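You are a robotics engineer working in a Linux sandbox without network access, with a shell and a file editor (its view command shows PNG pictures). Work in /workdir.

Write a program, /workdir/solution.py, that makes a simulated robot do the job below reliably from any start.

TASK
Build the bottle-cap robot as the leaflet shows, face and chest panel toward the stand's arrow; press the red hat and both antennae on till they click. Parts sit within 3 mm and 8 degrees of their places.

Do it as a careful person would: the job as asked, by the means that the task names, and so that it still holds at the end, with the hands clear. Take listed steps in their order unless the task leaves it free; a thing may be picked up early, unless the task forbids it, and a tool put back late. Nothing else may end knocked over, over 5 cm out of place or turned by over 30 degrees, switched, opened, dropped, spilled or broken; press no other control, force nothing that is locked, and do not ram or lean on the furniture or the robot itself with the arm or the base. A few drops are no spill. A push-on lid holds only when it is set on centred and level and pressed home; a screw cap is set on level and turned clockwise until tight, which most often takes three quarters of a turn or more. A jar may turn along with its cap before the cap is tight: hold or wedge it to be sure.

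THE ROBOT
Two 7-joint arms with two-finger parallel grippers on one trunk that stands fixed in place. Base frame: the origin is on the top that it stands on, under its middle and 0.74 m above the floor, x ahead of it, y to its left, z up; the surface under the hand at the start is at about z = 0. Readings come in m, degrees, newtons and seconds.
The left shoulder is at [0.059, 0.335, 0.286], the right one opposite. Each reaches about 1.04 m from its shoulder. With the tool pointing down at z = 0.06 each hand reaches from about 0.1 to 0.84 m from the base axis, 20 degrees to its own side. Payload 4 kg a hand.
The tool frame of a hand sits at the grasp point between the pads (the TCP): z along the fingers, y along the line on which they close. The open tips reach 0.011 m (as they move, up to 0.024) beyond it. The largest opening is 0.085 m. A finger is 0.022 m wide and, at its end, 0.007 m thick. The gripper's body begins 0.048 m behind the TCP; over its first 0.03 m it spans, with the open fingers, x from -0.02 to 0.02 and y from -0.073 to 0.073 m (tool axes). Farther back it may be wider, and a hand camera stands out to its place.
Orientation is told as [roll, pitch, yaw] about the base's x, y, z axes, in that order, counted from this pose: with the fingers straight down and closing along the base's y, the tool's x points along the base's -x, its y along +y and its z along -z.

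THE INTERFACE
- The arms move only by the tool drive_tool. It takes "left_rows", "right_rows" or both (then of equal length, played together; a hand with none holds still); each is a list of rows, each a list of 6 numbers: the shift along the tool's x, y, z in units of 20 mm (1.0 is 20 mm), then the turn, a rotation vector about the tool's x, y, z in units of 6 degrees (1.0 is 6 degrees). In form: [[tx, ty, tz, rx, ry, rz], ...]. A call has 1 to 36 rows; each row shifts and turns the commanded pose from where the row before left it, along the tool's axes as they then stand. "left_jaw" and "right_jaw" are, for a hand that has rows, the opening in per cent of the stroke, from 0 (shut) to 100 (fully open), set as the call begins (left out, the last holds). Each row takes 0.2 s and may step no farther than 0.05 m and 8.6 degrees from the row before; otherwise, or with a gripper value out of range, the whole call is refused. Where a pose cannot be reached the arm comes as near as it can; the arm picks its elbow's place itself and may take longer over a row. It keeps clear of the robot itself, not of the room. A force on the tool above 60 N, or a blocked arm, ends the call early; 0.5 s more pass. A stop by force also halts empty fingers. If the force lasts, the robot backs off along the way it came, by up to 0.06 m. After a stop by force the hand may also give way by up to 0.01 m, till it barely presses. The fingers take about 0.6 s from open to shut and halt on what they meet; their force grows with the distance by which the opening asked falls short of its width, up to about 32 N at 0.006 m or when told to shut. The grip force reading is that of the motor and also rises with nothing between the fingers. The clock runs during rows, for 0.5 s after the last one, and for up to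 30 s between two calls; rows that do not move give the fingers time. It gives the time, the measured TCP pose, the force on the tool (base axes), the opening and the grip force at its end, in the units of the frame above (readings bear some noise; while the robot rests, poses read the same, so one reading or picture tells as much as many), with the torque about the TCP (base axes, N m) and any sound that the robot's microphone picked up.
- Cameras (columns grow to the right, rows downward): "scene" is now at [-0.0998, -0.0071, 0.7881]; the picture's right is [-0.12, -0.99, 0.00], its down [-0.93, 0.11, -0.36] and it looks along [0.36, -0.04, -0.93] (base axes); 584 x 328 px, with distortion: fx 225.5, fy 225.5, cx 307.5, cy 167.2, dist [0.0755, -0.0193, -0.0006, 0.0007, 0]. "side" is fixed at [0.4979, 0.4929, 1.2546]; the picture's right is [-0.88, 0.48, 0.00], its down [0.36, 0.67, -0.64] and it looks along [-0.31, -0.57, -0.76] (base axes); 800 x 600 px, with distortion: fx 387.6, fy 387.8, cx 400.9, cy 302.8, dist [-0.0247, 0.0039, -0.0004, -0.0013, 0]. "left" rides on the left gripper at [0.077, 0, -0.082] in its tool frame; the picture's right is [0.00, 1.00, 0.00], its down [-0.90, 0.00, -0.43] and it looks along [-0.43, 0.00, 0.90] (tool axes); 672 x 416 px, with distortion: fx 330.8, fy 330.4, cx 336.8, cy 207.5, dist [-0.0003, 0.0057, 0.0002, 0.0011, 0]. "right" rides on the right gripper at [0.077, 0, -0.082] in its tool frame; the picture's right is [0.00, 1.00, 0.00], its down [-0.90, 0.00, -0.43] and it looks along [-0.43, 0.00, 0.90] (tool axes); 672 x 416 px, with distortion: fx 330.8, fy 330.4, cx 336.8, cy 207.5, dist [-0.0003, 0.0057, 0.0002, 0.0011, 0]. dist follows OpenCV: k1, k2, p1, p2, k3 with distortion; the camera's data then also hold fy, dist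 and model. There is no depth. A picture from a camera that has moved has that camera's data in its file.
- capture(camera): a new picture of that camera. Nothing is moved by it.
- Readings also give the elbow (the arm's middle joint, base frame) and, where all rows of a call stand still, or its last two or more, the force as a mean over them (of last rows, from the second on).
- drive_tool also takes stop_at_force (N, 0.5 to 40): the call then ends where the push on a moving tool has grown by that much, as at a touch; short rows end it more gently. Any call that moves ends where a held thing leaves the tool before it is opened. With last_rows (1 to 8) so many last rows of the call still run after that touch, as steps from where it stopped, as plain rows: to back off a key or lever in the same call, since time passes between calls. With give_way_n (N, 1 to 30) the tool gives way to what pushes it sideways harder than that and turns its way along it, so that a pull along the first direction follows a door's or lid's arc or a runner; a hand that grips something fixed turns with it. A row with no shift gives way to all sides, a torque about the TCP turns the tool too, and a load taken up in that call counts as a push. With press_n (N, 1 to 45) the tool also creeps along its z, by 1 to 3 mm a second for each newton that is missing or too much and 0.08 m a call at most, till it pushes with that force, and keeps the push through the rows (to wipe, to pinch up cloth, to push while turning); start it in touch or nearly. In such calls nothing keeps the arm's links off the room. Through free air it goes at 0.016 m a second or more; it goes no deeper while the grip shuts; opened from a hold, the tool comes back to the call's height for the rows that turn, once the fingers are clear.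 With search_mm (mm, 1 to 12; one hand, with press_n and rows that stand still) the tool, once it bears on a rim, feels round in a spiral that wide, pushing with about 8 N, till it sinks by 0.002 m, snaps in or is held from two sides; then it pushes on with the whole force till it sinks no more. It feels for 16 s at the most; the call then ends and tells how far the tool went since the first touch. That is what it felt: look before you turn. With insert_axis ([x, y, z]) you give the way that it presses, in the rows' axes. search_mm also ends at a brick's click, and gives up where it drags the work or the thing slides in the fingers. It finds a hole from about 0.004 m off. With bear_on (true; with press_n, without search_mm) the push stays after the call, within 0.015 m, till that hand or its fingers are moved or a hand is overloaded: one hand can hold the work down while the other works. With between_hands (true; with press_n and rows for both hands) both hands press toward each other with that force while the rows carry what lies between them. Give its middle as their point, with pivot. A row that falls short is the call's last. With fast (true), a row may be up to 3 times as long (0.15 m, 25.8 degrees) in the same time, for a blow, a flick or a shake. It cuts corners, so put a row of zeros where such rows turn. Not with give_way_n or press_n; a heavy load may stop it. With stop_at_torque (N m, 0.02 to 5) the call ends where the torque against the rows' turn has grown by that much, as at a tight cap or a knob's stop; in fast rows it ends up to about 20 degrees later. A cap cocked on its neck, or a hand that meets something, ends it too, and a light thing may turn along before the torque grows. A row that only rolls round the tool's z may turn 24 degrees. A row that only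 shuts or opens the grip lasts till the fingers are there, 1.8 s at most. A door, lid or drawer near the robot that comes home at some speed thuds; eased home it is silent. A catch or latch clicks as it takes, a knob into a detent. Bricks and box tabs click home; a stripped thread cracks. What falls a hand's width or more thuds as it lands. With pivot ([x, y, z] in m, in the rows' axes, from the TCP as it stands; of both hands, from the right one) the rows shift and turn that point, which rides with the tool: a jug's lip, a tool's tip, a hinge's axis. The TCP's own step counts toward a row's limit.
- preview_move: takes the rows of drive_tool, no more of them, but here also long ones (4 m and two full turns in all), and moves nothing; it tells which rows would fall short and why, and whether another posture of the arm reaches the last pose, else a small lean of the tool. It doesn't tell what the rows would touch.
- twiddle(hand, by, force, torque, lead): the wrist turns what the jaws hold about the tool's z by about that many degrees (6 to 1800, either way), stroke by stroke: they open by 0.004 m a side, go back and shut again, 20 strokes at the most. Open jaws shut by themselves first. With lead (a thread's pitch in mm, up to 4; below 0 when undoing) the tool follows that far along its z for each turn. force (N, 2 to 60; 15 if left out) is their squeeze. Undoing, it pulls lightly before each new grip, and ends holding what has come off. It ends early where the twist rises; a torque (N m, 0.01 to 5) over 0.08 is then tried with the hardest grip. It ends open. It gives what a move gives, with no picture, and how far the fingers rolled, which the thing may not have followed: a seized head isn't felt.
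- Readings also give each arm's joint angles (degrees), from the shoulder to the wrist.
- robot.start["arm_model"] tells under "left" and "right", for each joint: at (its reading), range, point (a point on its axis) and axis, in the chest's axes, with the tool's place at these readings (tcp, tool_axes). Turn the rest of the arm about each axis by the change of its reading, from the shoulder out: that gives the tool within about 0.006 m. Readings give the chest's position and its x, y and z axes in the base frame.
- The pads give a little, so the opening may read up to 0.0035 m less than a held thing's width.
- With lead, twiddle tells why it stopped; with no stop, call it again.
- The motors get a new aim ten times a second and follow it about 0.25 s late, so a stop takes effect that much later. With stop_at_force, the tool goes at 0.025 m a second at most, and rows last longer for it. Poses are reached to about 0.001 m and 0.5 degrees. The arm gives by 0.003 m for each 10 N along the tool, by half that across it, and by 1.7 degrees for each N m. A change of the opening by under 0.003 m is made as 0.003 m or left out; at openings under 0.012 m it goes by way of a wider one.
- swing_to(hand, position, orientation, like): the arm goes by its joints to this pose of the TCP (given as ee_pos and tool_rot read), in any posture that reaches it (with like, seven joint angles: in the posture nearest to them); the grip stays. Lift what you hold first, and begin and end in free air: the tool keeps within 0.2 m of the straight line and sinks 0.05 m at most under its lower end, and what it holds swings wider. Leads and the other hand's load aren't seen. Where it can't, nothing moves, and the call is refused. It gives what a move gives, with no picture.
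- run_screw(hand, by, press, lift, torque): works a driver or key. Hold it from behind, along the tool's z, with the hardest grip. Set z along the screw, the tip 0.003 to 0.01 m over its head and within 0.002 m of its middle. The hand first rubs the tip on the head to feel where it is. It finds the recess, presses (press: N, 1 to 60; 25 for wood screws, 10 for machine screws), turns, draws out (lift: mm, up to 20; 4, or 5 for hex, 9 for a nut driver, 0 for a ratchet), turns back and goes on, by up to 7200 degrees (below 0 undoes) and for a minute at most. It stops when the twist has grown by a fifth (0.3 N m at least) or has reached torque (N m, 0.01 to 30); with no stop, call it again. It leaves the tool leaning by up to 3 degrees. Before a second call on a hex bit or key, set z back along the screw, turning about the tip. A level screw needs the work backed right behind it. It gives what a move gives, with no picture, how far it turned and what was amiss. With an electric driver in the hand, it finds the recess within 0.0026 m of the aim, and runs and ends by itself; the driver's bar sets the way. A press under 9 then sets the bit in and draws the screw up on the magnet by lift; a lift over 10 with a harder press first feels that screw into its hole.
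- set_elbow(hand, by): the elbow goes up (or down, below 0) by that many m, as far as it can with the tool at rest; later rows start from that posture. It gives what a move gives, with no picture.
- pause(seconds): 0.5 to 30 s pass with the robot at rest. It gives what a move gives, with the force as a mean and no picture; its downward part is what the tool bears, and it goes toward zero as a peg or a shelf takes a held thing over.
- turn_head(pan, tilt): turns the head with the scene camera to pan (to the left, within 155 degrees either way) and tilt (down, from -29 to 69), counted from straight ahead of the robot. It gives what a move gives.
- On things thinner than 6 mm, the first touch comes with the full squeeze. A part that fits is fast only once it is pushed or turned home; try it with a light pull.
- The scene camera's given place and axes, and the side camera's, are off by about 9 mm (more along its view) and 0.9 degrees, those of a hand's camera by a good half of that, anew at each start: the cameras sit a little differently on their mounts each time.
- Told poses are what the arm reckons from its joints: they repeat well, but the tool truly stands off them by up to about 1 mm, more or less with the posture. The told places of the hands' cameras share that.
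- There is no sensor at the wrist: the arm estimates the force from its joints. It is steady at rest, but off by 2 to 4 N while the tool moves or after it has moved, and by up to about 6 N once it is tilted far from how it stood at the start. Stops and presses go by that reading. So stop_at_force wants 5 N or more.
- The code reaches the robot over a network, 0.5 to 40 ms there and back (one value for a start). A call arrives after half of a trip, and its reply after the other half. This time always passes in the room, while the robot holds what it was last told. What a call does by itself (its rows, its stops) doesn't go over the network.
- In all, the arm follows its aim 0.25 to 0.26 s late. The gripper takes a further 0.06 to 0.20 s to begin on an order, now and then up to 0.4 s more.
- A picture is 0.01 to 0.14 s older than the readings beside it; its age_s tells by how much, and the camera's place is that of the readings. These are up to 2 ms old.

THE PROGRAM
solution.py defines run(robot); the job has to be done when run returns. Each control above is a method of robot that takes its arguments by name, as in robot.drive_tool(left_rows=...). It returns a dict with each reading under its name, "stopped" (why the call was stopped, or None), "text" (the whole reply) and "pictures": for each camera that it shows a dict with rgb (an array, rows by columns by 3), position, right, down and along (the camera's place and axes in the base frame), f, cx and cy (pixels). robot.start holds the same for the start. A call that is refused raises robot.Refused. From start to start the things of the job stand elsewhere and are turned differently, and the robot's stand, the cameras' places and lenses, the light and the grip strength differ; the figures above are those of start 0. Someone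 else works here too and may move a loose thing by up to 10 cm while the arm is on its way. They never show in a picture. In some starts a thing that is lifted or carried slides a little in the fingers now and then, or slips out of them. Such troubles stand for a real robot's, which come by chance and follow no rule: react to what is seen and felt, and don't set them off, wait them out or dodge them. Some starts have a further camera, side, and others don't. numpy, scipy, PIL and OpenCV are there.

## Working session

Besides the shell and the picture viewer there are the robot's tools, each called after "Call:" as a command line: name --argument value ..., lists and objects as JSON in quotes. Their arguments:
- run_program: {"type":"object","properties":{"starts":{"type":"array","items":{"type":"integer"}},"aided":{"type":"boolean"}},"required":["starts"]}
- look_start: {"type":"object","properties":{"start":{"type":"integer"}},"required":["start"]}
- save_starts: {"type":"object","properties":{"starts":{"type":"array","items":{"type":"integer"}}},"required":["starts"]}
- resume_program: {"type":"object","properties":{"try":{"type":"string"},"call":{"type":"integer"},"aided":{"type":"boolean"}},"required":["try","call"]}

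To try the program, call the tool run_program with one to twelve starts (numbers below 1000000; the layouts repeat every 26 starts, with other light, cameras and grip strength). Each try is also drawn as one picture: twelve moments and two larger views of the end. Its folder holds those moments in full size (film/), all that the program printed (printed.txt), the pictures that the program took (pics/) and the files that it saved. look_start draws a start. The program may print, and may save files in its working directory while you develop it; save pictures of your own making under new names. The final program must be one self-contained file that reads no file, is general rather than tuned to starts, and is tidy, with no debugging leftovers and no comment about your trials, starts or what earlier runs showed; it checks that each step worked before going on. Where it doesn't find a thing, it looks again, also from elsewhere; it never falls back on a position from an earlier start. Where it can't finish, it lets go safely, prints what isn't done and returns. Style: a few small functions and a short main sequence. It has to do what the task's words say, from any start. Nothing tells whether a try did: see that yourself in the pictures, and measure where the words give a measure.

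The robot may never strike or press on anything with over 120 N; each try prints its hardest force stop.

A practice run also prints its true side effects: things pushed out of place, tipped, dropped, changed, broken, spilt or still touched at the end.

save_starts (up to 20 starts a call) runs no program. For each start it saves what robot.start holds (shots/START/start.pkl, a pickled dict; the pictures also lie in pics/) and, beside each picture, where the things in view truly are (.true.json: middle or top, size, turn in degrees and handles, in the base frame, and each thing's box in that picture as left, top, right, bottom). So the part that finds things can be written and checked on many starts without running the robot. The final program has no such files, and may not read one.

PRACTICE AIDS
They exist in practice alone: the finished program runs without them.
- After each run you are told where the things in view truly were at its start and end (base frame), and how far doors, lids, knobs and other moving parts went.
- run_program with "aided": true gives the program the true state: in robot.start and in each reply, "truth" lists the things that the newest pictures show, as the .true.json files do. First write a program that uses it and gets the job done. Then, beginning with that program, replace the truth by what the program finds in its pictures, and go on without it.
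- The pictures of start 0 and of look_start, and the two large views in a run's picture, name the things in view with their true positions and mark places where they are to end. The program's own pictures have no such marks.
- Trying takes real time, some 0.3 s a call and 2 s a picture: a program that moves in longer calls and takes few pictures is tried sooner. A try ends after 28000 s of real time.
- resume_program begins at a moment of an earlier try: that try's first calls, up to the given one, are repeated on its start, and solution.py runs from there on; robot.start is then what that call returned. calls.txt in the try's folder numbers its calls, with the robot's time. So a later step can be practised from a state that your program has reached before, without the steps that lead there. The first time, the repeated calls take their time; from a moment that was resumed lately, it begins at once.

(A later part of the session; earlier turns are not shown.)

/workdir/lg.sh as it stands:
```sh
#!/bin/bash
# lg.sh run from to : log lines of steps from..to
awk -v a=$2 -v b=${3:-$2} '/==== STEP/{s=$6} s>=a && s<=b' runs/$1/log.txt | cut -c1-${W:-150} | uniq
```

```bash
cd /workdir && ls && wc -l src/* && cat build.sh && ./lg.sh 026_start70 13 | grep -v '^       ' | cut -c1-170 | head -80
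```

```text
__pycache__
alltruth.py
build.sh
crop.py
dev.py
e1.py
e2.py
e3.py
e4.py
e5.py
e6.py
ed.py
g1.py
g2.py
g3.py
g4.py
g5.py
g6.py
geo.py
lg.sh
lib0.py
lib1.py
mkheld.py
mkpress.sh
mkres.py
mont.py
mounts0.pkl
pics
runs
shots
sim.py
solution.py
src
src_016
src_020
src_022
src_022b
src_024
src_025
src_026
src_027
src_027b
src_029
start0
t1.py
t10.py
t11.py
t12.py
t13.py
t14.py
t15.py
t16.py
t17.py
t2.py
t20.py
t21.py
t22.py
t23.py
t24.py
t25.py
t26.py
t27.py
t28.py
t29.py
t3.py
t30.py
t31.py
t32.py
t33.py
t34.py
t35.py
t36.py
t37.py
t38.py
t39.py
t4.py
t40.py
t41.py
t42.py
t43.py
t44.py
t45.py
t46.py
t47.py
t48.py
t49.py
t5.py
t50.py
t51.py
t52.py
t53.py
t54.py
t55.py
t56.py
t57.py
t58.py
t59.py
t6.py
t60.py
t61.py
t62.py
t63.py
t64.py
t7.py
t8.py
t9.py
topview.py
tr.py
truth.txt
v
vis0.py
vw.py
x_survey.py
  191 src/a_geometry.py
  225 src/b_parts.py
  275 src/c_vision.py
  138 src/d_arm.py
  387 src/e_bench.py
  137 src/f_plan.py
  312 src/g_job.py
   85 src/z_dev.py
 1750 total
#!/bin/bash
# build.sh [extra file]: development build
cd /workdir; cat src/[a-y]_*.py src/z_dev.py $1 > solution.py; echo "run = _traced(run)" >> solution.py; python3 -m py_compile solution.py
[594 870s #131] ==== STEP 13 antenna
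[594 870s #131] TAKE antenna left cost 8.1 [ 266.5 -553.7   10.8] yaw 72.1 tilt 90.2 tilt 45/45 w 11.6 open 25.6
[605 884s #134] review [131, 132, 133] antenna missing [] tray [ 286.9 -469.2    3.4] yaw -90.5
[607 887s #134]   push short 0.7 [-0.5 -0.2 -0.6] z 31.7 load -0.3 open 26.0
[609 890s #134]     drive_tool [] stopped in row 2 (left hand): the held thing left the tool; the commanded pose is now the measured one
[609 890s #134] SNAG the antenna slipped out of the fingers
[622 913s #137] review [134, 135, 136] None missing [] tray [ 286.8 -472.9    0.1] yaw -91.2
[622 913s #137] TAKE antenna left cost 7.4 [ 279.5 -562.6    7.2] yaw 97.1 tilt 89.8 tilt 45/45 w 11.6 open 25.6
[635 936s #140] review [137, 138, 139] antenna missing [] tray [ 285.6 -471.     2.2] yaw -90.6
[637 939s #140]   push short 0.6 [-0.3 -0.5 -0.1] z 31.7 load -1.1 open 26.0
[639 941s #140] taken, opening 11.6
[648 956s #142] held moved [-0.5 -0.1 -0.3] [ 0.1  0.1 -0.2] 0.83/42
[651 958s #143] locate [140, 141, 142] ['head']
[651 958s #143] held moved [-0.5 -0.1 -0.3] [-0.2  0.6 -0.4] 0.88/42
[654 962s #143]   push short 0.9 [0.7 0.1 0.5] z 221.2 load -1.1 open 11.6
[655 963s #143]   push short 1.5 [0.3 0.3 1.5] z 220.2 load 1.1 open 11.6
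[656 964s #143]   push short 3.1 [-0.4  0.5  3.1] z 219.8 load 4.0 open 11.6
[657 965s #143]   push short 5.1 [-1.5  0.3  4.9] z 219.6 load 7.6 open 11.6
[658 966s #143]   push short 7.3 [-2.4 -0.9  6.9] z 219.6 load 11.3 open 11.6
[659 966s #143] pressed False [ 254.2 -175.8  220.4]
[666 973s #145] locate [143, 144] ['body', 'head']
[666 973s #145] in place True [143, 144] [-0.2 -0.2  1.5] [-0.3 -0.2  0.7] 0.89/76 0.82/75
[672 990s #145]   push short 1.6 [1.1 0.7 0.9] z 253.5 load 7.0 open 0.0
[673 991s #145]   push short 2.7 [1.1 0.6 2.4] z 253.0 load 9.8 open 0.0
[674 992s #145]   push short 4.2 [0.8 1.4 3.9] z 252.5 load 14.3 open 0.0
[675 993s #145]   push short 6.3 [1.1 1.4 6. ] z 252.6 load 16.9 open 0.0
[676 994s #145]   push short 8.2 [1.4 1.9 7.8] z 252.4 load 20.4 open 0.0
[677 995s #145]   push short 10.2 [1.6 2.6 9.7] z 252.3 load 24.9 open 0.0
[678 996s #145]   push short 12.1 [ 1.8  3.  11.6] z 252.2 load 29.4 open 0.0
[679 996s #145]   push short 13.9 [ 1.9  2.9 13.5] z 252.1 load 33.7 open 0.0
[680 997s #145]   push short 16.2 [ 2.4  3.5 15.6] z 252.2 load 38.6 open 0.0
[681 998s #145]   push short 17.7 [ 2.3  3.6 17.2] z 251.8 load 42.7 open 0.0
[682 999s #145]   push short 19.7 [ 2.7  3.9 19.1] z 251.7 load 47.4 open 0.0
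[683 1000s #145]   push short 22.0 [ 3.   4.7 21.3] z 251.9 load 52.3 open 0.0
[684 1002s #145]     drive_tool ['heard: snap'] None
[684 1002s #145] pressed True [ 273.5 -180.5  252.8]
[691 1008s #147] locate [145, 146] ['stand', 'head']
[691 1008s #147] in place True [145, 146] [0.  0.1 0.2] [-0.1 -0.  -1.3] 0.92/49 0.87/45
```

```bash
cd /workdir && cat src/g_job.py
```

```text
# ---------------------------------------------------------------- the work

TAPS = [(0, 0), *[(radius * np.cos(a), radius * np.sin(a)) for radius in (1.3, 2.5) for a in np.arange(6) * np.pi / 3 + radius]]


def grip_of(arm):
    return Grip(arm.held.back, arm.width, 0)


def look_closely(bench, thing, shots):
    """The part as fresh pictures show it; the last of them must not tell against it."""
    bench.review(shots, thing.kind)
    for found in bench.loose:
        if found.kind is thing.kind and alike(found, thing):
            borne, due = support(found.shape, found.pose, shots[-1:], bench.things(found))[0]
            if borne > 0.3 * due - 4:
                return found
            bench.loose.remove(found)
    raise Snag(f'the {thing.kind.name} is not where it was')


def take(bench, plan):
    """Picks a part up, after a close look at it."""
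    arm, kind, grip = bench.use(plan.arm), plan.thing.kind, plan.grip
    bench.spread(arm, plan.take.opening)
    height = plan.thing.high[2] + 12 - bottom(hand(plan.take.tool, grip.width))
    above = raised(plan.take.tool, height)
    faces = [] if kind.round else bench.circle(arm, plan.thing.middle, 260)
    thing = look_closely(bench, plan.thing, faces + bench.peeks(arm, above) + bench.shoot(arm, above))
    places = [(cost + norm(between(pose @ grip.pose, arm.tool)) / 15, pose) for cost, pose in spins(kind, thing.pose)]
    hold = best_hold(bench, arm, grip, places, thing.low[2], thing)
    if hold.cost == np.inf:
        raise Snag(f'there is no room to take the {kind.name} that way')
    if hold.opening != plan.take.opening:
        arm.jaws(hold.opening)
    bench.go(arm, raised(hold.tool, height))
    if arm.feel(hold.tool) > 3:
        raise Snag(f'the fingers met something on the way to the {kind.name}')
    arm.jaws(0)
    if abs(arm.opening - grip.width) > 3:
        arm.jaws(hold.opening)
        raise Snag(f'the fingers did not close on the {kind.name}')
    bench.loose.remove(thing)
    bench.lifted = kind
    arm.held, arm.width, arm.pick = Thing(kind, inv(grip.pose)), arm.opening, arm.tool
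    bench.rise(arm)


def lay_down(bench, arm, put=None):
    """Puts the held part down on the tray."""
    kind = arm.held.kind
    holds = (best_hold(bench, arm, grip_of(arm), spins(kind, raised(there.pose, 1)), TRAY_FLOOR)
             for there in clear_spots(bench, arm.held, [*kind.rests[:kind.steady], *kind.falls]))
    put = put or next((hold for hold in holds if hold.cost < np.inf), None)
    if not put:
        raise Lost(f'there is no room to put the {kind.name} down')
    bench.go(arm, raised(put.tool, 30))
    arm.feel(put.tool)
    bench.loose += arm.burden(arm.tool)
    arm.jaws(put.opening)
    bench.rise(arm)


def drag(bench, thing):
    """Drags a part out of a tight spot, under the tips of the shut fingers."""
    arm = bench.nearest(thing.middle)[0]
    thing = look_closely(bench, thing, bench.circle(arm, thing.middle, 190))
    bench.loose.remove(thing)
    cost, *way = way_out(bench, thing)
    bench.loose.append(thing)
    if cost == np.inf:
        raise Lost(f'the {thing.kind.name} lies where the fingers cannot get at it')
    arm, tool, stroke, bench.loose[-1] = way
    bench.use(arm).jaws(0)
    bench.go(arm, raised(tool, 30))
    if arm.feel(raised(tool, -6)) > 4:
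        arm.push(shift(*stroke) @ raised(arm.tool, -2), 10)
    else:   # the tips have missed the part
        bench.failed.append(tool)
    bench.spread(arm, 60)
    bench.review(bench.circle(arm, thing.middle, 190), thing.kind)


def fetch(bench, step):
    """Gets a part into a hand, in a grip that can set it on; gives the arm."""
    for _ in range(10):
        things, places = bench.find(step.kind), seats(step, bench.seat(step))
        things = [thing for thing in things if thing.low[2] > 12] or things   # one that lies on the model is in the way
        plan = best_plan(bench, [plan for thing in things for plan in takes(bench, thing, step.kind.grips)], places)
        detour = by_cost(way_round(bench, thing, places) for thing in things)[0] if plan.cost > FAIR_COST else NO_PLAN
        best = by_cost([detour, plan])[0]
        if best.cost == np.inf:
            drag(bench, things[0])
            continue
        try:
            take(bench, best)
        except Snag:
            bench.failed.append(best.take.tool)
            raise
        if best is plan:
            return plan.arm
        lay_down(bench, detour.arm, detour.put)
    raise Lost(f'the {step.kind.name} does not come to lie well')


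def shifts_in_hand(arm, pivot):
    """How a held part may have slid down, or swung about a point: each move with the ways in which it is unsure."""
    for slide, tool in product((2, 5, 8, 12, 17), (arm.tool, arm.pick)):
        down = -tool[2, :3] * (1, 0, 1)
        yield shift(*down * slide), [[*down * 2, 0, 0, 0]]
    for angle in (-35, -27, -19, -11, 11, 19, 27, 35) if arm.held.kind is ANTENNA else ():
        yield shift(*pivot) @ turn('y', angle) @ shift(*-pivot), np.diag((0.5, 0, 0.5, 0, 1.5, 0))


def as_held(arm, shot):
    """The part as it lies in the fingers now; None if it isn't seen."""
    shot, held, found = shot.in_hand(), arm.held, []
    pivot, play = held.middle, np.diag((0.3, 0.6, 0.3, 0.3, 0.8, 0.3))
    if held.kind is ANTENNA and abs(apply(held.pose, KNOB)[0]) < 11:   # a ball between the pads can turn every way
        pivot, play = apply(held.pose, KNOB), np.diag((0.3, 1.8, 0.3, 6, 2, 6))
    for move, ways in [(np.eye(4), []), *shifts_in_hand(arm, pivot)]:
        pose = fit(held.shape, move @ held.pose, [shot], np.array([*play, *ways]), (), (12, 8, 5, 3, 2, 2))
        borne, due = support(held.shape, pose, [shot])[0]
        if borne > 0.35 * due:
            found.append((-borne * (1 if len(ways) else 1.2), pose))
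        if borne > 0.65 * due and not len(ways):
            break
    return Thing(held.kind, by_cost(found)[0][1]) if found else None


def over_seat(step, seat, tool, held):
    """The tool pose that would have the held part in its seat, spun no more than need be."""
    if step.kind.round:
        now = inv(seat) @ tool @ held.pose
        seat = seat @ turn('z', np.degrees(np.arctan2(now[1, 0] - now[0, 1], now[0, 0] + now[1, 1])))
    return seat @ held.back


def keeled_over(arm):
    """Whether a held antenna is seen to have swung in the fingers instead of going into its hole."""
    held = arm.held.kind is ANTENNA and as_held(arm, arm.look())
    return held and (arm.tool @ held.pose)[2, 2] < np.cos(np.radians(15))


def slide_on(arm, step, home, drop):
    """Lowers the held part over its dowel or into its hole; where it doesn't go on, it is lifted again."""
    mouth = raised(home, step.entry)
    arm.glide(raised(mouth, 3), 25)
    arm.push(raised(mouth, -6), 12, stop_at_force=14)
    if mouth[2, 3] - arm.tool[2, 3] > 3.7 or arm.clicked:
        if step.clicks:
            press(arm, 9)
        else:
            arm.feel(raised(home, drop))
        if arm.clicked or (mouth[2, 3] - arm.tool[2, 3] > (5 if step.clicks else 12) and not keeled_over(arm)):
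            return True
    arm.glide(raised(mouth, 14), 25)
    return False


def thread(bench, arm, step, home, drop):
    """Aims the held part by sight and feels round for the way on; tells whether it went on."""
    planned, checked = home, False
    for x, y in TAPS:
        shots = bench.peeks(arm, raised(home, step.entry + 14))
        held = shots and as_held(arm, shots[-1])
        if held:
            home = over_seat(step, bench.seat(step), arm.tool, held)
        shots += bench.shoot(arm, raised(home, step.entry + 14))
        if step.base not in bench.locate(shots) and not checked:
            seat = bench.seat(step)
            checked = step.base in bench.relocate(arm) and norm((bench.seat(step) - seat)[:3, 3]) < 4
            if not checked:
                raise Snag(f'the {step.base.name} is not where it was')
            shots = bench.shoot(arm, raised(home, step.entry + 14))
        held = as_held(arm, shots[-1])
        if not held:
            break
        arm.held, home = held, over_seat(step, bench.seat(step), arm.tool, held)
        if norm(between(planned, home)[:2]) > 15:
            raise Snag(f'the {step.kind.name} has swung in the fingers')
        bench.go(arm, raised(home, step.entry + 10))
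        if slide_on(arm, step, shift(x, y) @ home, drop):
            return True
    return False


def press(arm, force, aside=(0, 0)):
    """Bears down in small steps, keeping over one spot, till there is a click or the force is reached."""
    spot = shift(*aside) @ arm.tool
    while not arm.clicked and arm.load < force and spot[2, 3] - arm.aim[2, 3] < force:
        arm.push(shift(*spot[:2, 3] - arm.tool[:2, 3], -2) @ arm.aim, 10)
    arm.push(raised(spot, arm.tool[2, 3] - spot[2, 3]), 20)


def press_top(bench, step):
    """Presses a part home with the tips of the shut fingers; gives the arm."""
    places = spins(step.kind, raised(bench.seat(step), step.kind.shape.high[2] + 8))
    arm, hold = best_arm(bench, POKES, places)
    bench.go(bench.use(arm), raised(hold.tool, 30))
    arm.jaws(0)
    arm.clicked = False
    arm.feel(raised(hold.tool, -9))
    outward = unit((bench.seat(step) - bench.base(step).pose)[:2, 3])
    press(arm, 50, 1.3 * outward)   # the head tips a little toward the side that is pressed
    arm.glide(raised(hold.tool, 20), 60)
    bench.spread(arm, 60)
    if not arm.clicked:
        raise Snag(f'the {step.kind.name} does not click')
    return arm


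def set_on(bench, step):
    """Fetches a part, sets it in its place and lets go; gives the arm."""
    arm = next((arm for arm in bench.arms if arm.held), None) or fetch(bench, step)
    hold = best_hold(bench, arm, grip_of(arm), seats(step, bench.seat(step)), 0)
    if hold.cost < np.inf:
        drop = (inv(bench.seat(step)) @ hold.tool @ arm.held.pose)[2, 3]
        bench.failed.append(hold.tool)
        arm.clicked = False
        try:
            gone_on = thread(bench, arm, step, raised(hold.tool, -drop), drop)
        except Slip:
            gone_on = norm((arm.tool - hold.tool)[:2, 3]) < 25   # right over its seat, it may well have
            if not gone_on:
                raise
        if gone_on:
            bench.failed.pop()
            arm.jaws(hold.opening)
            arm.push(raised(arm.aim, step.entry + 14 - drop), 60)
            return arm
    lay_down(bench, arm)
    raise Snag(f'the {step.kind.name} does not go on as it is held')


def in_place(bench, step, shots):
    """Whether pictures show a part in its seat."""
    shape, seat, others = step.kind.shape, bench.seat(step), bench.things()
    pose = fit(shape, seat, shots, np.array([2, 2, 1, 1, 1, 5]), others)
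    off, lean = norm(apply(pose, shape.middle) - apply(seat, shape.middle)), norm(between(seat, pose)[:2])
    borne, due = support(shape, pose, shots, others).sum(0)
    return borne > 0.3 * due + 3 and off < 3 and lean < 8


def sits(bench, arm, step):
    """Looks whether the part has come to sit; if need be, from more sides."""
    shots = [arm.look()] + bench.peek(arm, arm.tool, 1)
    for yaw in (180, 90, 270, None):
        bench.locate(shots)
        if in_place(bench, step, shots):
            return True
        shots += bench.view(arm, bench.seat(step)[:3, 3], 200, yaw) if yaw else []
    bench.review(shots)
    bench.last_seen[step.kind] = bench.built[0].middle
    return False


def do(bench, step):
    """One step of the leaflet."""
    for _ in range(6):
        arm = persist(set_on, bench, step)
        if persist(sits, bench, arm, step):
            if not step.clicks or arm.clicked or persist(sits, bench, persist(press_top, bench, step), step):
                bench.built.append(Thing(step.kind, bench.seat(step)))
                bench.lifted, bench.failed = None, []
                return
    raise Lost(f'the {step.kind.name} does not stay in its place')


def square_head(bench):
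    """Looks whether the head, which is free on its dowel, faces the way of the arrow, and turns it if not."""
    index = [thing.kind for thing in bench.built].index(HEAD)
    shots = bench.circle(bench.nearest(bench.built[index].middle)[0], bench.built[index].middle, 220)
    bench.locate(shots)
    head = bench.built[index]
    error = between(face_first(head, shots, bench.things(head)).pose, bench.built[0].pose)[2]
    if abs(error) > 4:
        arm, hold = best_arm(bench, HEAD.grips, [(0, head.pose)], head)
        bench.spread(bench.use(arm), hold.opening)
        bench.go(arm, raised(hold.tool, 70))
        if arm.feel(hold.tool) < 3:
            arm.jaws(0)
            bench.move_built(index, head.pose @ turn('z', np.clip(error, -45, 45)))
            arm.push(bench.built[index].pose @ head.back @ arm.aim, 10)
            arm.jaws(hold.opening)
        raise Snag('the head does not face the way of the arrow')


def withdraw(bench):
    """Puts down what is still held and parks the arms."""
    for arm in bench.arms:
        bench.rise(arm)
        if arm.held:
            lay_down(bench, arm)
    for arm in bench.arms:
        bench.use(arm)


def run(robot):
    bench = Bench(robot)
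    try:
        bench.survey()
        for step in STEPS:
            do(bench, step)
        persist(square_head, bench)
    except (Snag, Lost) as reason:
        left_out = [step.kind.name for step in STEPS[max(0, len(bench.built) - 1):]]
        print(f'Not finished: {reason}. Parts not set on: {", ".join(left_out) or "none"}.')
    try:
        persist(withdraw, bench)
    except Lost as reason:
        print(f'The hands are not clear: {reason}.')
```

```bash
cd /workdir && cat src/d_arm.py src/z_dev.py
```

```text
# ---------------------------------------------------------------- one arm

LINKS = (0, 420.8, 0, 314.3, 0, 309.5, 0)
JOINT_LIMITS = np.array([168, 120, 168, 143, 115, 112, 168])
PARKED = np.array([0, -30, 0, 88, 0, 22, 0])
DOWN = turn('y', 180)
UPPER_ARM = blank(lathe((52, -LINKS[1]), (76, -30), (76, 50), sides=12), pitch=20)
FOREARM = blank(lathe((52, -LINKS[3]), (60, -30), (60, 50), sides=12), pitch=20)


def hand(tool, opening):
    return [Placed(shape, tool) for shape in (fingers(round(opening)), PALM, WRIST)]


class Arm:
    """An arm with its gripper and camera. A held thing's pose is in the tool's frame."""

    def __init__(self, robot, side):
        self.robot, self.side = robot, side
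        self.signs = np.array([1, 1, -1, 1, -1, 1, -1]) if side == 'right' else np.array([-1, 1, 1, 1, 1, 1, 1])
        self.shoulder = np.array([60, -330 * self.signs[0], 285.7])
        self.held, self.width, self.pick, self.clicked = None, 0, None, False
        self.read(robot.start)
        self.aim = self.tool
        picture = robot.start['pictures'][side]
        camera = shift(*1000 * np.array(picture['position']))
        camera[:3, :3] = Rotation.from_matrix(np.c_[picture['right'], picture['down'], picture['along']]).as_matrix()
        self.mount = inv(self.tool) @ camera
        self.casts = [colour_cast(picture['rgb'])]

    def read(self, reply):
        self.tool = shift(*1000 * np.array(reply[self.side + '_ee_pos'])) @ turn('xyz', reply[self.side + '_tool_rot']) @ DOWN
        self.joints = np.array(reply[self.side + '_joint angles'])
        self.opening = 1000 * reply[self.side + '_opening']
        self.load = reply[self.side + '_force'][2]
        heard = ' '.join(line for line in reply['text'].split('\n') if line.startswith('heard'))
        for sound in re.findall('snap|click|pop', heard):
            self.clicked = sound != 'pop'   # a pop is a part that has come loose again

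    def frames(self, joints):
        """The poses at the end of each link; the last is the tool's."""
        frames = [shift(*self.shoulder)]
        for axis, angle, length in zip('zyzyzyz', joints * self.signs + (0, 0, 0, 0, 0, 0, 180), LINKS):
            frames.append(frames[-1] @ turn(axis, angle) @ shift(z=length))
        return frames

    def solve(self, tool):
        """The joint angles for a tool pose, elbow up."""
        upper, fore, hand = LINKS[1::2]
        x, y, z = apply(tool, (0, 0, -hand)) - self.shoulder
        bend = np.arccos(np.clip((x * x + y * y + z * z - upper ** 2 - fore ** 2) / (2 * upper * fore), -1, 1))
        lift = np.arctan2(np.hypot(x, y), z) - np.arctan2(fore * np.sin(bend), upper + fore * np.cos(bend))
        bearing, lift, bend = np.degrees([np.arctan2(y, x), lift, bend])
        wrist = turn('ZY', (bearing, lift + bend)).T @ tool
        roll, pitch, spin = np.degrees([np.arctan2(wrist[1, 2], wrist[0, 2]), np.arccos(np.clip(wrist[2, 2], -1, 1)),
                                        np.arctan2(-wrist[2, 1], wrist[2, 0])])
        if abs(roll) > 130:
            roll, pitch, spin = roll % 360 - 180, -pitch, spin % 360 - 180
        return np.array([bearing, lift, 0, bend, roll, pitch, spin]) * self.signs

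    def strain(self, tool):
        """A cost for reaching round behind the trunk and for nearing the joints' limits; infinite beyond them."""
        joints = self.solve(tool)
        spare = min(*(JOINT_LIMITS - abs(joints)), joints[3] - 20, abs(joints[5]) - 8)
        return np.inf if spare < 0 else max(0, 1 - spare / 15) ** 2 + abs(joints[4]) / 200 + 3 * ramp(joints[0], 110, 130)

    def burden(self, tool):
        return [Thing(self.held.kind, tool @ self.held.pose)] if self.held else []

    def bulk(self, joints, opening):
        """The placed shapes of the arm, from the fingers to the shoulder."""
        frames = self.frames(joints)
        return [*hand(frames[-1], opening), Placed(FOREARM, frames[4]), Placed(UPPER_ARM, frames[2])]

    def settle(self, reply, aim):
        """Takes in a reply, and notices a held part that has gone."""
        self.read(reply)
        self.aim = self.tool if reply['stopped'] else aim
        if self.held and self.opening < self.width - 5:
            name, self.held = self.held.kind.name, None
            raise Slip(f'the {name} slipped out of the fingers')

    def swing(self, end, stride=55):
        """Goes to the given joint angles, in arcs short enough to stay near their chords."""
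        for joints in np.linspace(self.joints, end, 2 + int(abs(end - self.joints)[:6].max() // stride))[1:]:
            tool = self.frames(joints)[-1]
            angles = Rotation.from_matrix((tool @ DOWN)[:3, :3]).as_euler('xyz', degrees=True)
            try:
                reply = self.robot.swing_to(hand=self.side, position=(tool[:3, 3] / 1000).tolist(),
                                            orientation=angles.tolist(), like=joints.tolist())
            except self.robot.Refused as refusal:
                if stride < 15:
                    raise Barred(f'the {self.side} arm will not go there: {refusal}')
                return self.swing(end, stride / 2)
            self.settle(reply, tool)
            if norm(self.tool[:3, 3] - tool[:3, 3]) > 10:
                raise Snag(f'the {self.side} arm was held up')

    def push(self, tool, speed, **options):
        """Aims along a straight line at speed (mm/s); gives the distance by which the tool fell short."""
        way, rotation = tool[:3, 3] - self.aim[:3, 3], between(self.aim, tool)
        count = int(np.clip(np.ceil(max(norm(way) / (0.2 * speed), norm(rotation) / 6)), 1, 36))
        axes = [(self.aim @ twist([0, 0, 0, *rotation * k / count]))[:3, :3] for k in range(count)]
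        rows = [(np.r_[way @ now / 20, rotation / 6] / count).tolist() for now in axes]
        self.settle(self.robot.drive_tool(**{self.side + '_rows': rows}, **options), tool)
        return norm(self.tool[:3, 3] - tool[:3, 3])

    def glide(self, tool, speed=120):
        """A straight move through free air."""
        for _ in range(3):
            if self.push(tool, speed) < 2.5:
                return
            self.aim = self.tool
        raise Barred(f'the {self.side} arm fell short')

    def feel(self, tool):
        """A slow move that ends at a touch. The force reading is noisy, so a touch has to be felt twice."""
        short = np.inf
        for _ in range(4):
            before, short = short, self.push(tool, 25, stop_at_force=8)
            if short < 2 or before - short < 2:
                break
        return short

    def jaws(self, opening):
        if opening:
            self.held = None
        reply = self.robot.drive_tool(**{self.side + '_rows': [[0] * 6] * 3, self.side + '_jaw': float(min(100, opening / 0.85))})
        self.settle(reply, self.aim)

    def look(self):
        self.settle(self.robot.pause(seconds=0.5), self.aim)
        picture = self.robot.capture(camera=self.side)['pictures'][self.side]
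        if len(self.casts) < 9:
            self.casts.append(colour_cast(picture['rgb']))
        return Shot(picture, self)




# ---- development only
import pickle as _pk, time as _tm, sys as _sys, traceback as _tb
np.set_printoptions(suppress=True, precision=2, linewidth=200)
_LOG = []; _ST = {'bench': None, 't': 0, 'calls': 0}
def _b(T, mid=(0, 0, 0)):
    v = T[:3, 0] if abs(T[2, 2]) > .9 else T[:3, 2]
    return '%s yaw %.1f tilt %.1f' % (apply(T, mid).round(1), np.degrees(np.arctan2(v[1], v[0])), np.degrees(np.arccos(np.clip(T[2, 2], -1, 1))))
_F = []
def _w(*a):
    if not _F: _F.append(open('log.txt', 'w'))
    print(*a, file=_F[0], flush=True)
def _p(*a): _w('[%d %.0fs #%d]' % (_ST['calls'], _ST['t'], len(_LOG)), *a)
def _dump(ts): return [(t.kind.name, t.pose.copy()) for t in ts]
def _wrap(owner, name, after=None, before=None):
    old = getattr(owner, name) if not isinstance(owner, dict) else owner[name]
    def new(*a, **k):
        if before: before(*a, **k)
        r = old(*a, **k)
        if after: after(r, *a, **k)
        return r
    if isinstance(owner, dict): owner[name] = new
    else: setattr(owner, name, new)
def _shot(_, shot, picture, arm):
    b = _ST['bench']; shot.n = len(_LOG)
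    pic = {k: v for k, v in picture.items() if k != 'rgb'}; pic['png'] = cv2.imencode('.png', picture['rgb'])[1]
    stack = [f.name for f in _tb.extract_stack() if f.name not in ('new', '_shot', '<listcomp>', 'look')][-5:]
    _LOG.append(dict(pic=pic, side=arm.side, tool=arm.tool.copy(), opening=arm.opening, mount=arm.mount.copy(), casts=list(arm.casts), call=_ST['calls'],
                     held=_dump([arm.held]) if arm.held else [], loose=_dump(b.loose), built=_dump(b.built), stack=stack))
_wrap(Shot, '__init__', _shot)
_wrap(Bench, '__init__', lambda r, b, *a: _ST.update(bench=b))
def _reviewed(r, b, shots, wanted=None):
    _p('review', [s.n for s in shots], wanted and wanted.name, 'missing', [k.name for k in PARTS if b.missing(k)], 'tray', _b(b.scenery[0].pose)[:32])
    for t in b.loose:
        if (not wanted and len(shots) > 9) or t.kind is wanted:
            l = support(t.kind.shape, t.pose, shots, b.things(t)); _w('      ', t.kind.name, _b(t.pose, t.kind.shape.middle), 'sup %.2f/%.0f' % (l[:, 0].sum() / (l[:, 1].sum() + 1e-9), l[:, 1].sum()))
_wrap(Bench, 'review', _reviewed)
_wrap(globals(), 'calibrate', lambda r, arm, s: _p('calibrated', arm.side, len(s), arm.mount[:3, 3], 'stand', _b(r)))
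_wrap(Bench, 'survey', lambda r, b: _p('tray', _b(b.scenery[0].pose)))
_wrap(Snag, '__init__', lambda r, e, *a: _p('SNAG', *a))
def _sup(shape, pose, shots, others=()):
    l = support(shape, pose, shots, others); return ' '.join('%.2f/%.0f' % (a / (b + 1e-9), b) for a, b in l)
def _located(r, b, shots):
    _p('locate', [s.n for s in shots], [k.name for k in r])
    for t in b.built:
        if t.kind in PLAY: _w('      ', t.kind.name, _b(t.pose), _sup(t.shape, t.pose, shots, b.things(t)))
_wrap(Bench, 'locate', _located)
def _rel(a, b): return '%s %s' % ((inv(a) @ b)[:3, 3].round(1), between(a, b).round(1))
def _held(r, arm, shot):
    if not r: return _p('held not seen')
    m = r.shape.middle; d = r.pose @ arm.held.back
    _p('held moved', (r.middle - arm.held.middle).round(1), between(np.eye(4), d).round(1), _sup(r.shape, r.pose, [shot.in_hand()]))
_wrap(globals(), 'as_held', _held)
_wrap(globals(), 'take', lambda r, b, plan: _p('taken, opening %.1f' % plan.arm.opening),
      lambda b, plan: _p('TAKE', plan.thing.kind.name, plan.arm.side, 'cost %.1f' % plan.cost, _b(plan.thing.pose, plan.thing.shape.middle), 'tilt %.0f/%.0f' % tuple(np.degrees(np.arccos(np.clip(-t.tool[2, 2], -1, 1))) for t in (plan.take, plan.put)), 'w %.1f open %.1f' % (plan.grip.width, plan.take.opening)))
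_wrap(globals(), 'way_out', lambda r, b, t: _p('DRAG', t.kind.name, _b(t.pose, t.shape.middle), r[0], r[3:4]))
_wrap(globals(), 'lay_down', None, lambda b, arm, put=None: _p('LAY DOWN'))
_wrap(globals(), 'do', None, lambda b, step: _p('==== STEP', len(b.built), step.kind.name))
_wrap(globals(), 'press', lambda r, arm, force, *a: _p('pressed', arm.clicked, arm.tool[:3, 3]))
_wrap(Arm, 'push', lambda r, arm, tool, speed, **k: (k or speed == 10) and _p('  push short %.1f' % r, (arm.tool[:3, 3] - tool[:3, 3]).round(1), 'z %.1f load %.1f open %.1f' % (arm.tool[2, 3], arm.load, arm.opening)))
def _inplace(r, b, step, shots, thing=None):
    shape, seat, others = step.kind.shape, b.seat(step), b.things(thing)
    pose = fit(shape, seat, shots, np.array([2, 2, 1, 1, 1, 5]), others)
    _p('in place', r, [s.n for s in shots], _rel(seat, pose), _sup(shape, pose, shots, others))
_wrap(globals(), 'in_place', _inplace)
class _Spy:
    def __init__(s, robot): s._r = robot; s.start = robot.start; s.Refused = robot.Refused; s.trace = []
    def __getattr__(s, name):
        def call(**k):
            r = getattr(s._r, name)(**k)
            _ST['calls'] += 1; _ST['t'] = r.get('time', _ST['t'])
            heard = [l for l in r['text'].split('\n') if l.startswith('heard')]
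            if heard or r['stopped']: _p('   ', name, heard, r['stopped'])
            s.trace.append((name, k, {a: v for a, v in r.items() if a != 'pictures'}))
            return r
        return call
def _traced(job):
    def run(robot):
        spy = _Spy(robot); t = _tm.process_time()
        try: job(spy)
        except Exception: _w(_tb.format_exc()); print('EXCEPTION')
        _p('END cpu %.0f pictures %d' % (_tm.process_time() - t, len(_LOG)))
        _pk.dump(dict(shots=_LOG, trace=spy.trace, built=_dump(_ST['bench'].built), mounts={a.side: a.mount for a in _ST['bench'].arms}, scenery=[t.pose for t in _ST['bench'].scenery]), open('log.pkl', 'wb'))
    return run
```

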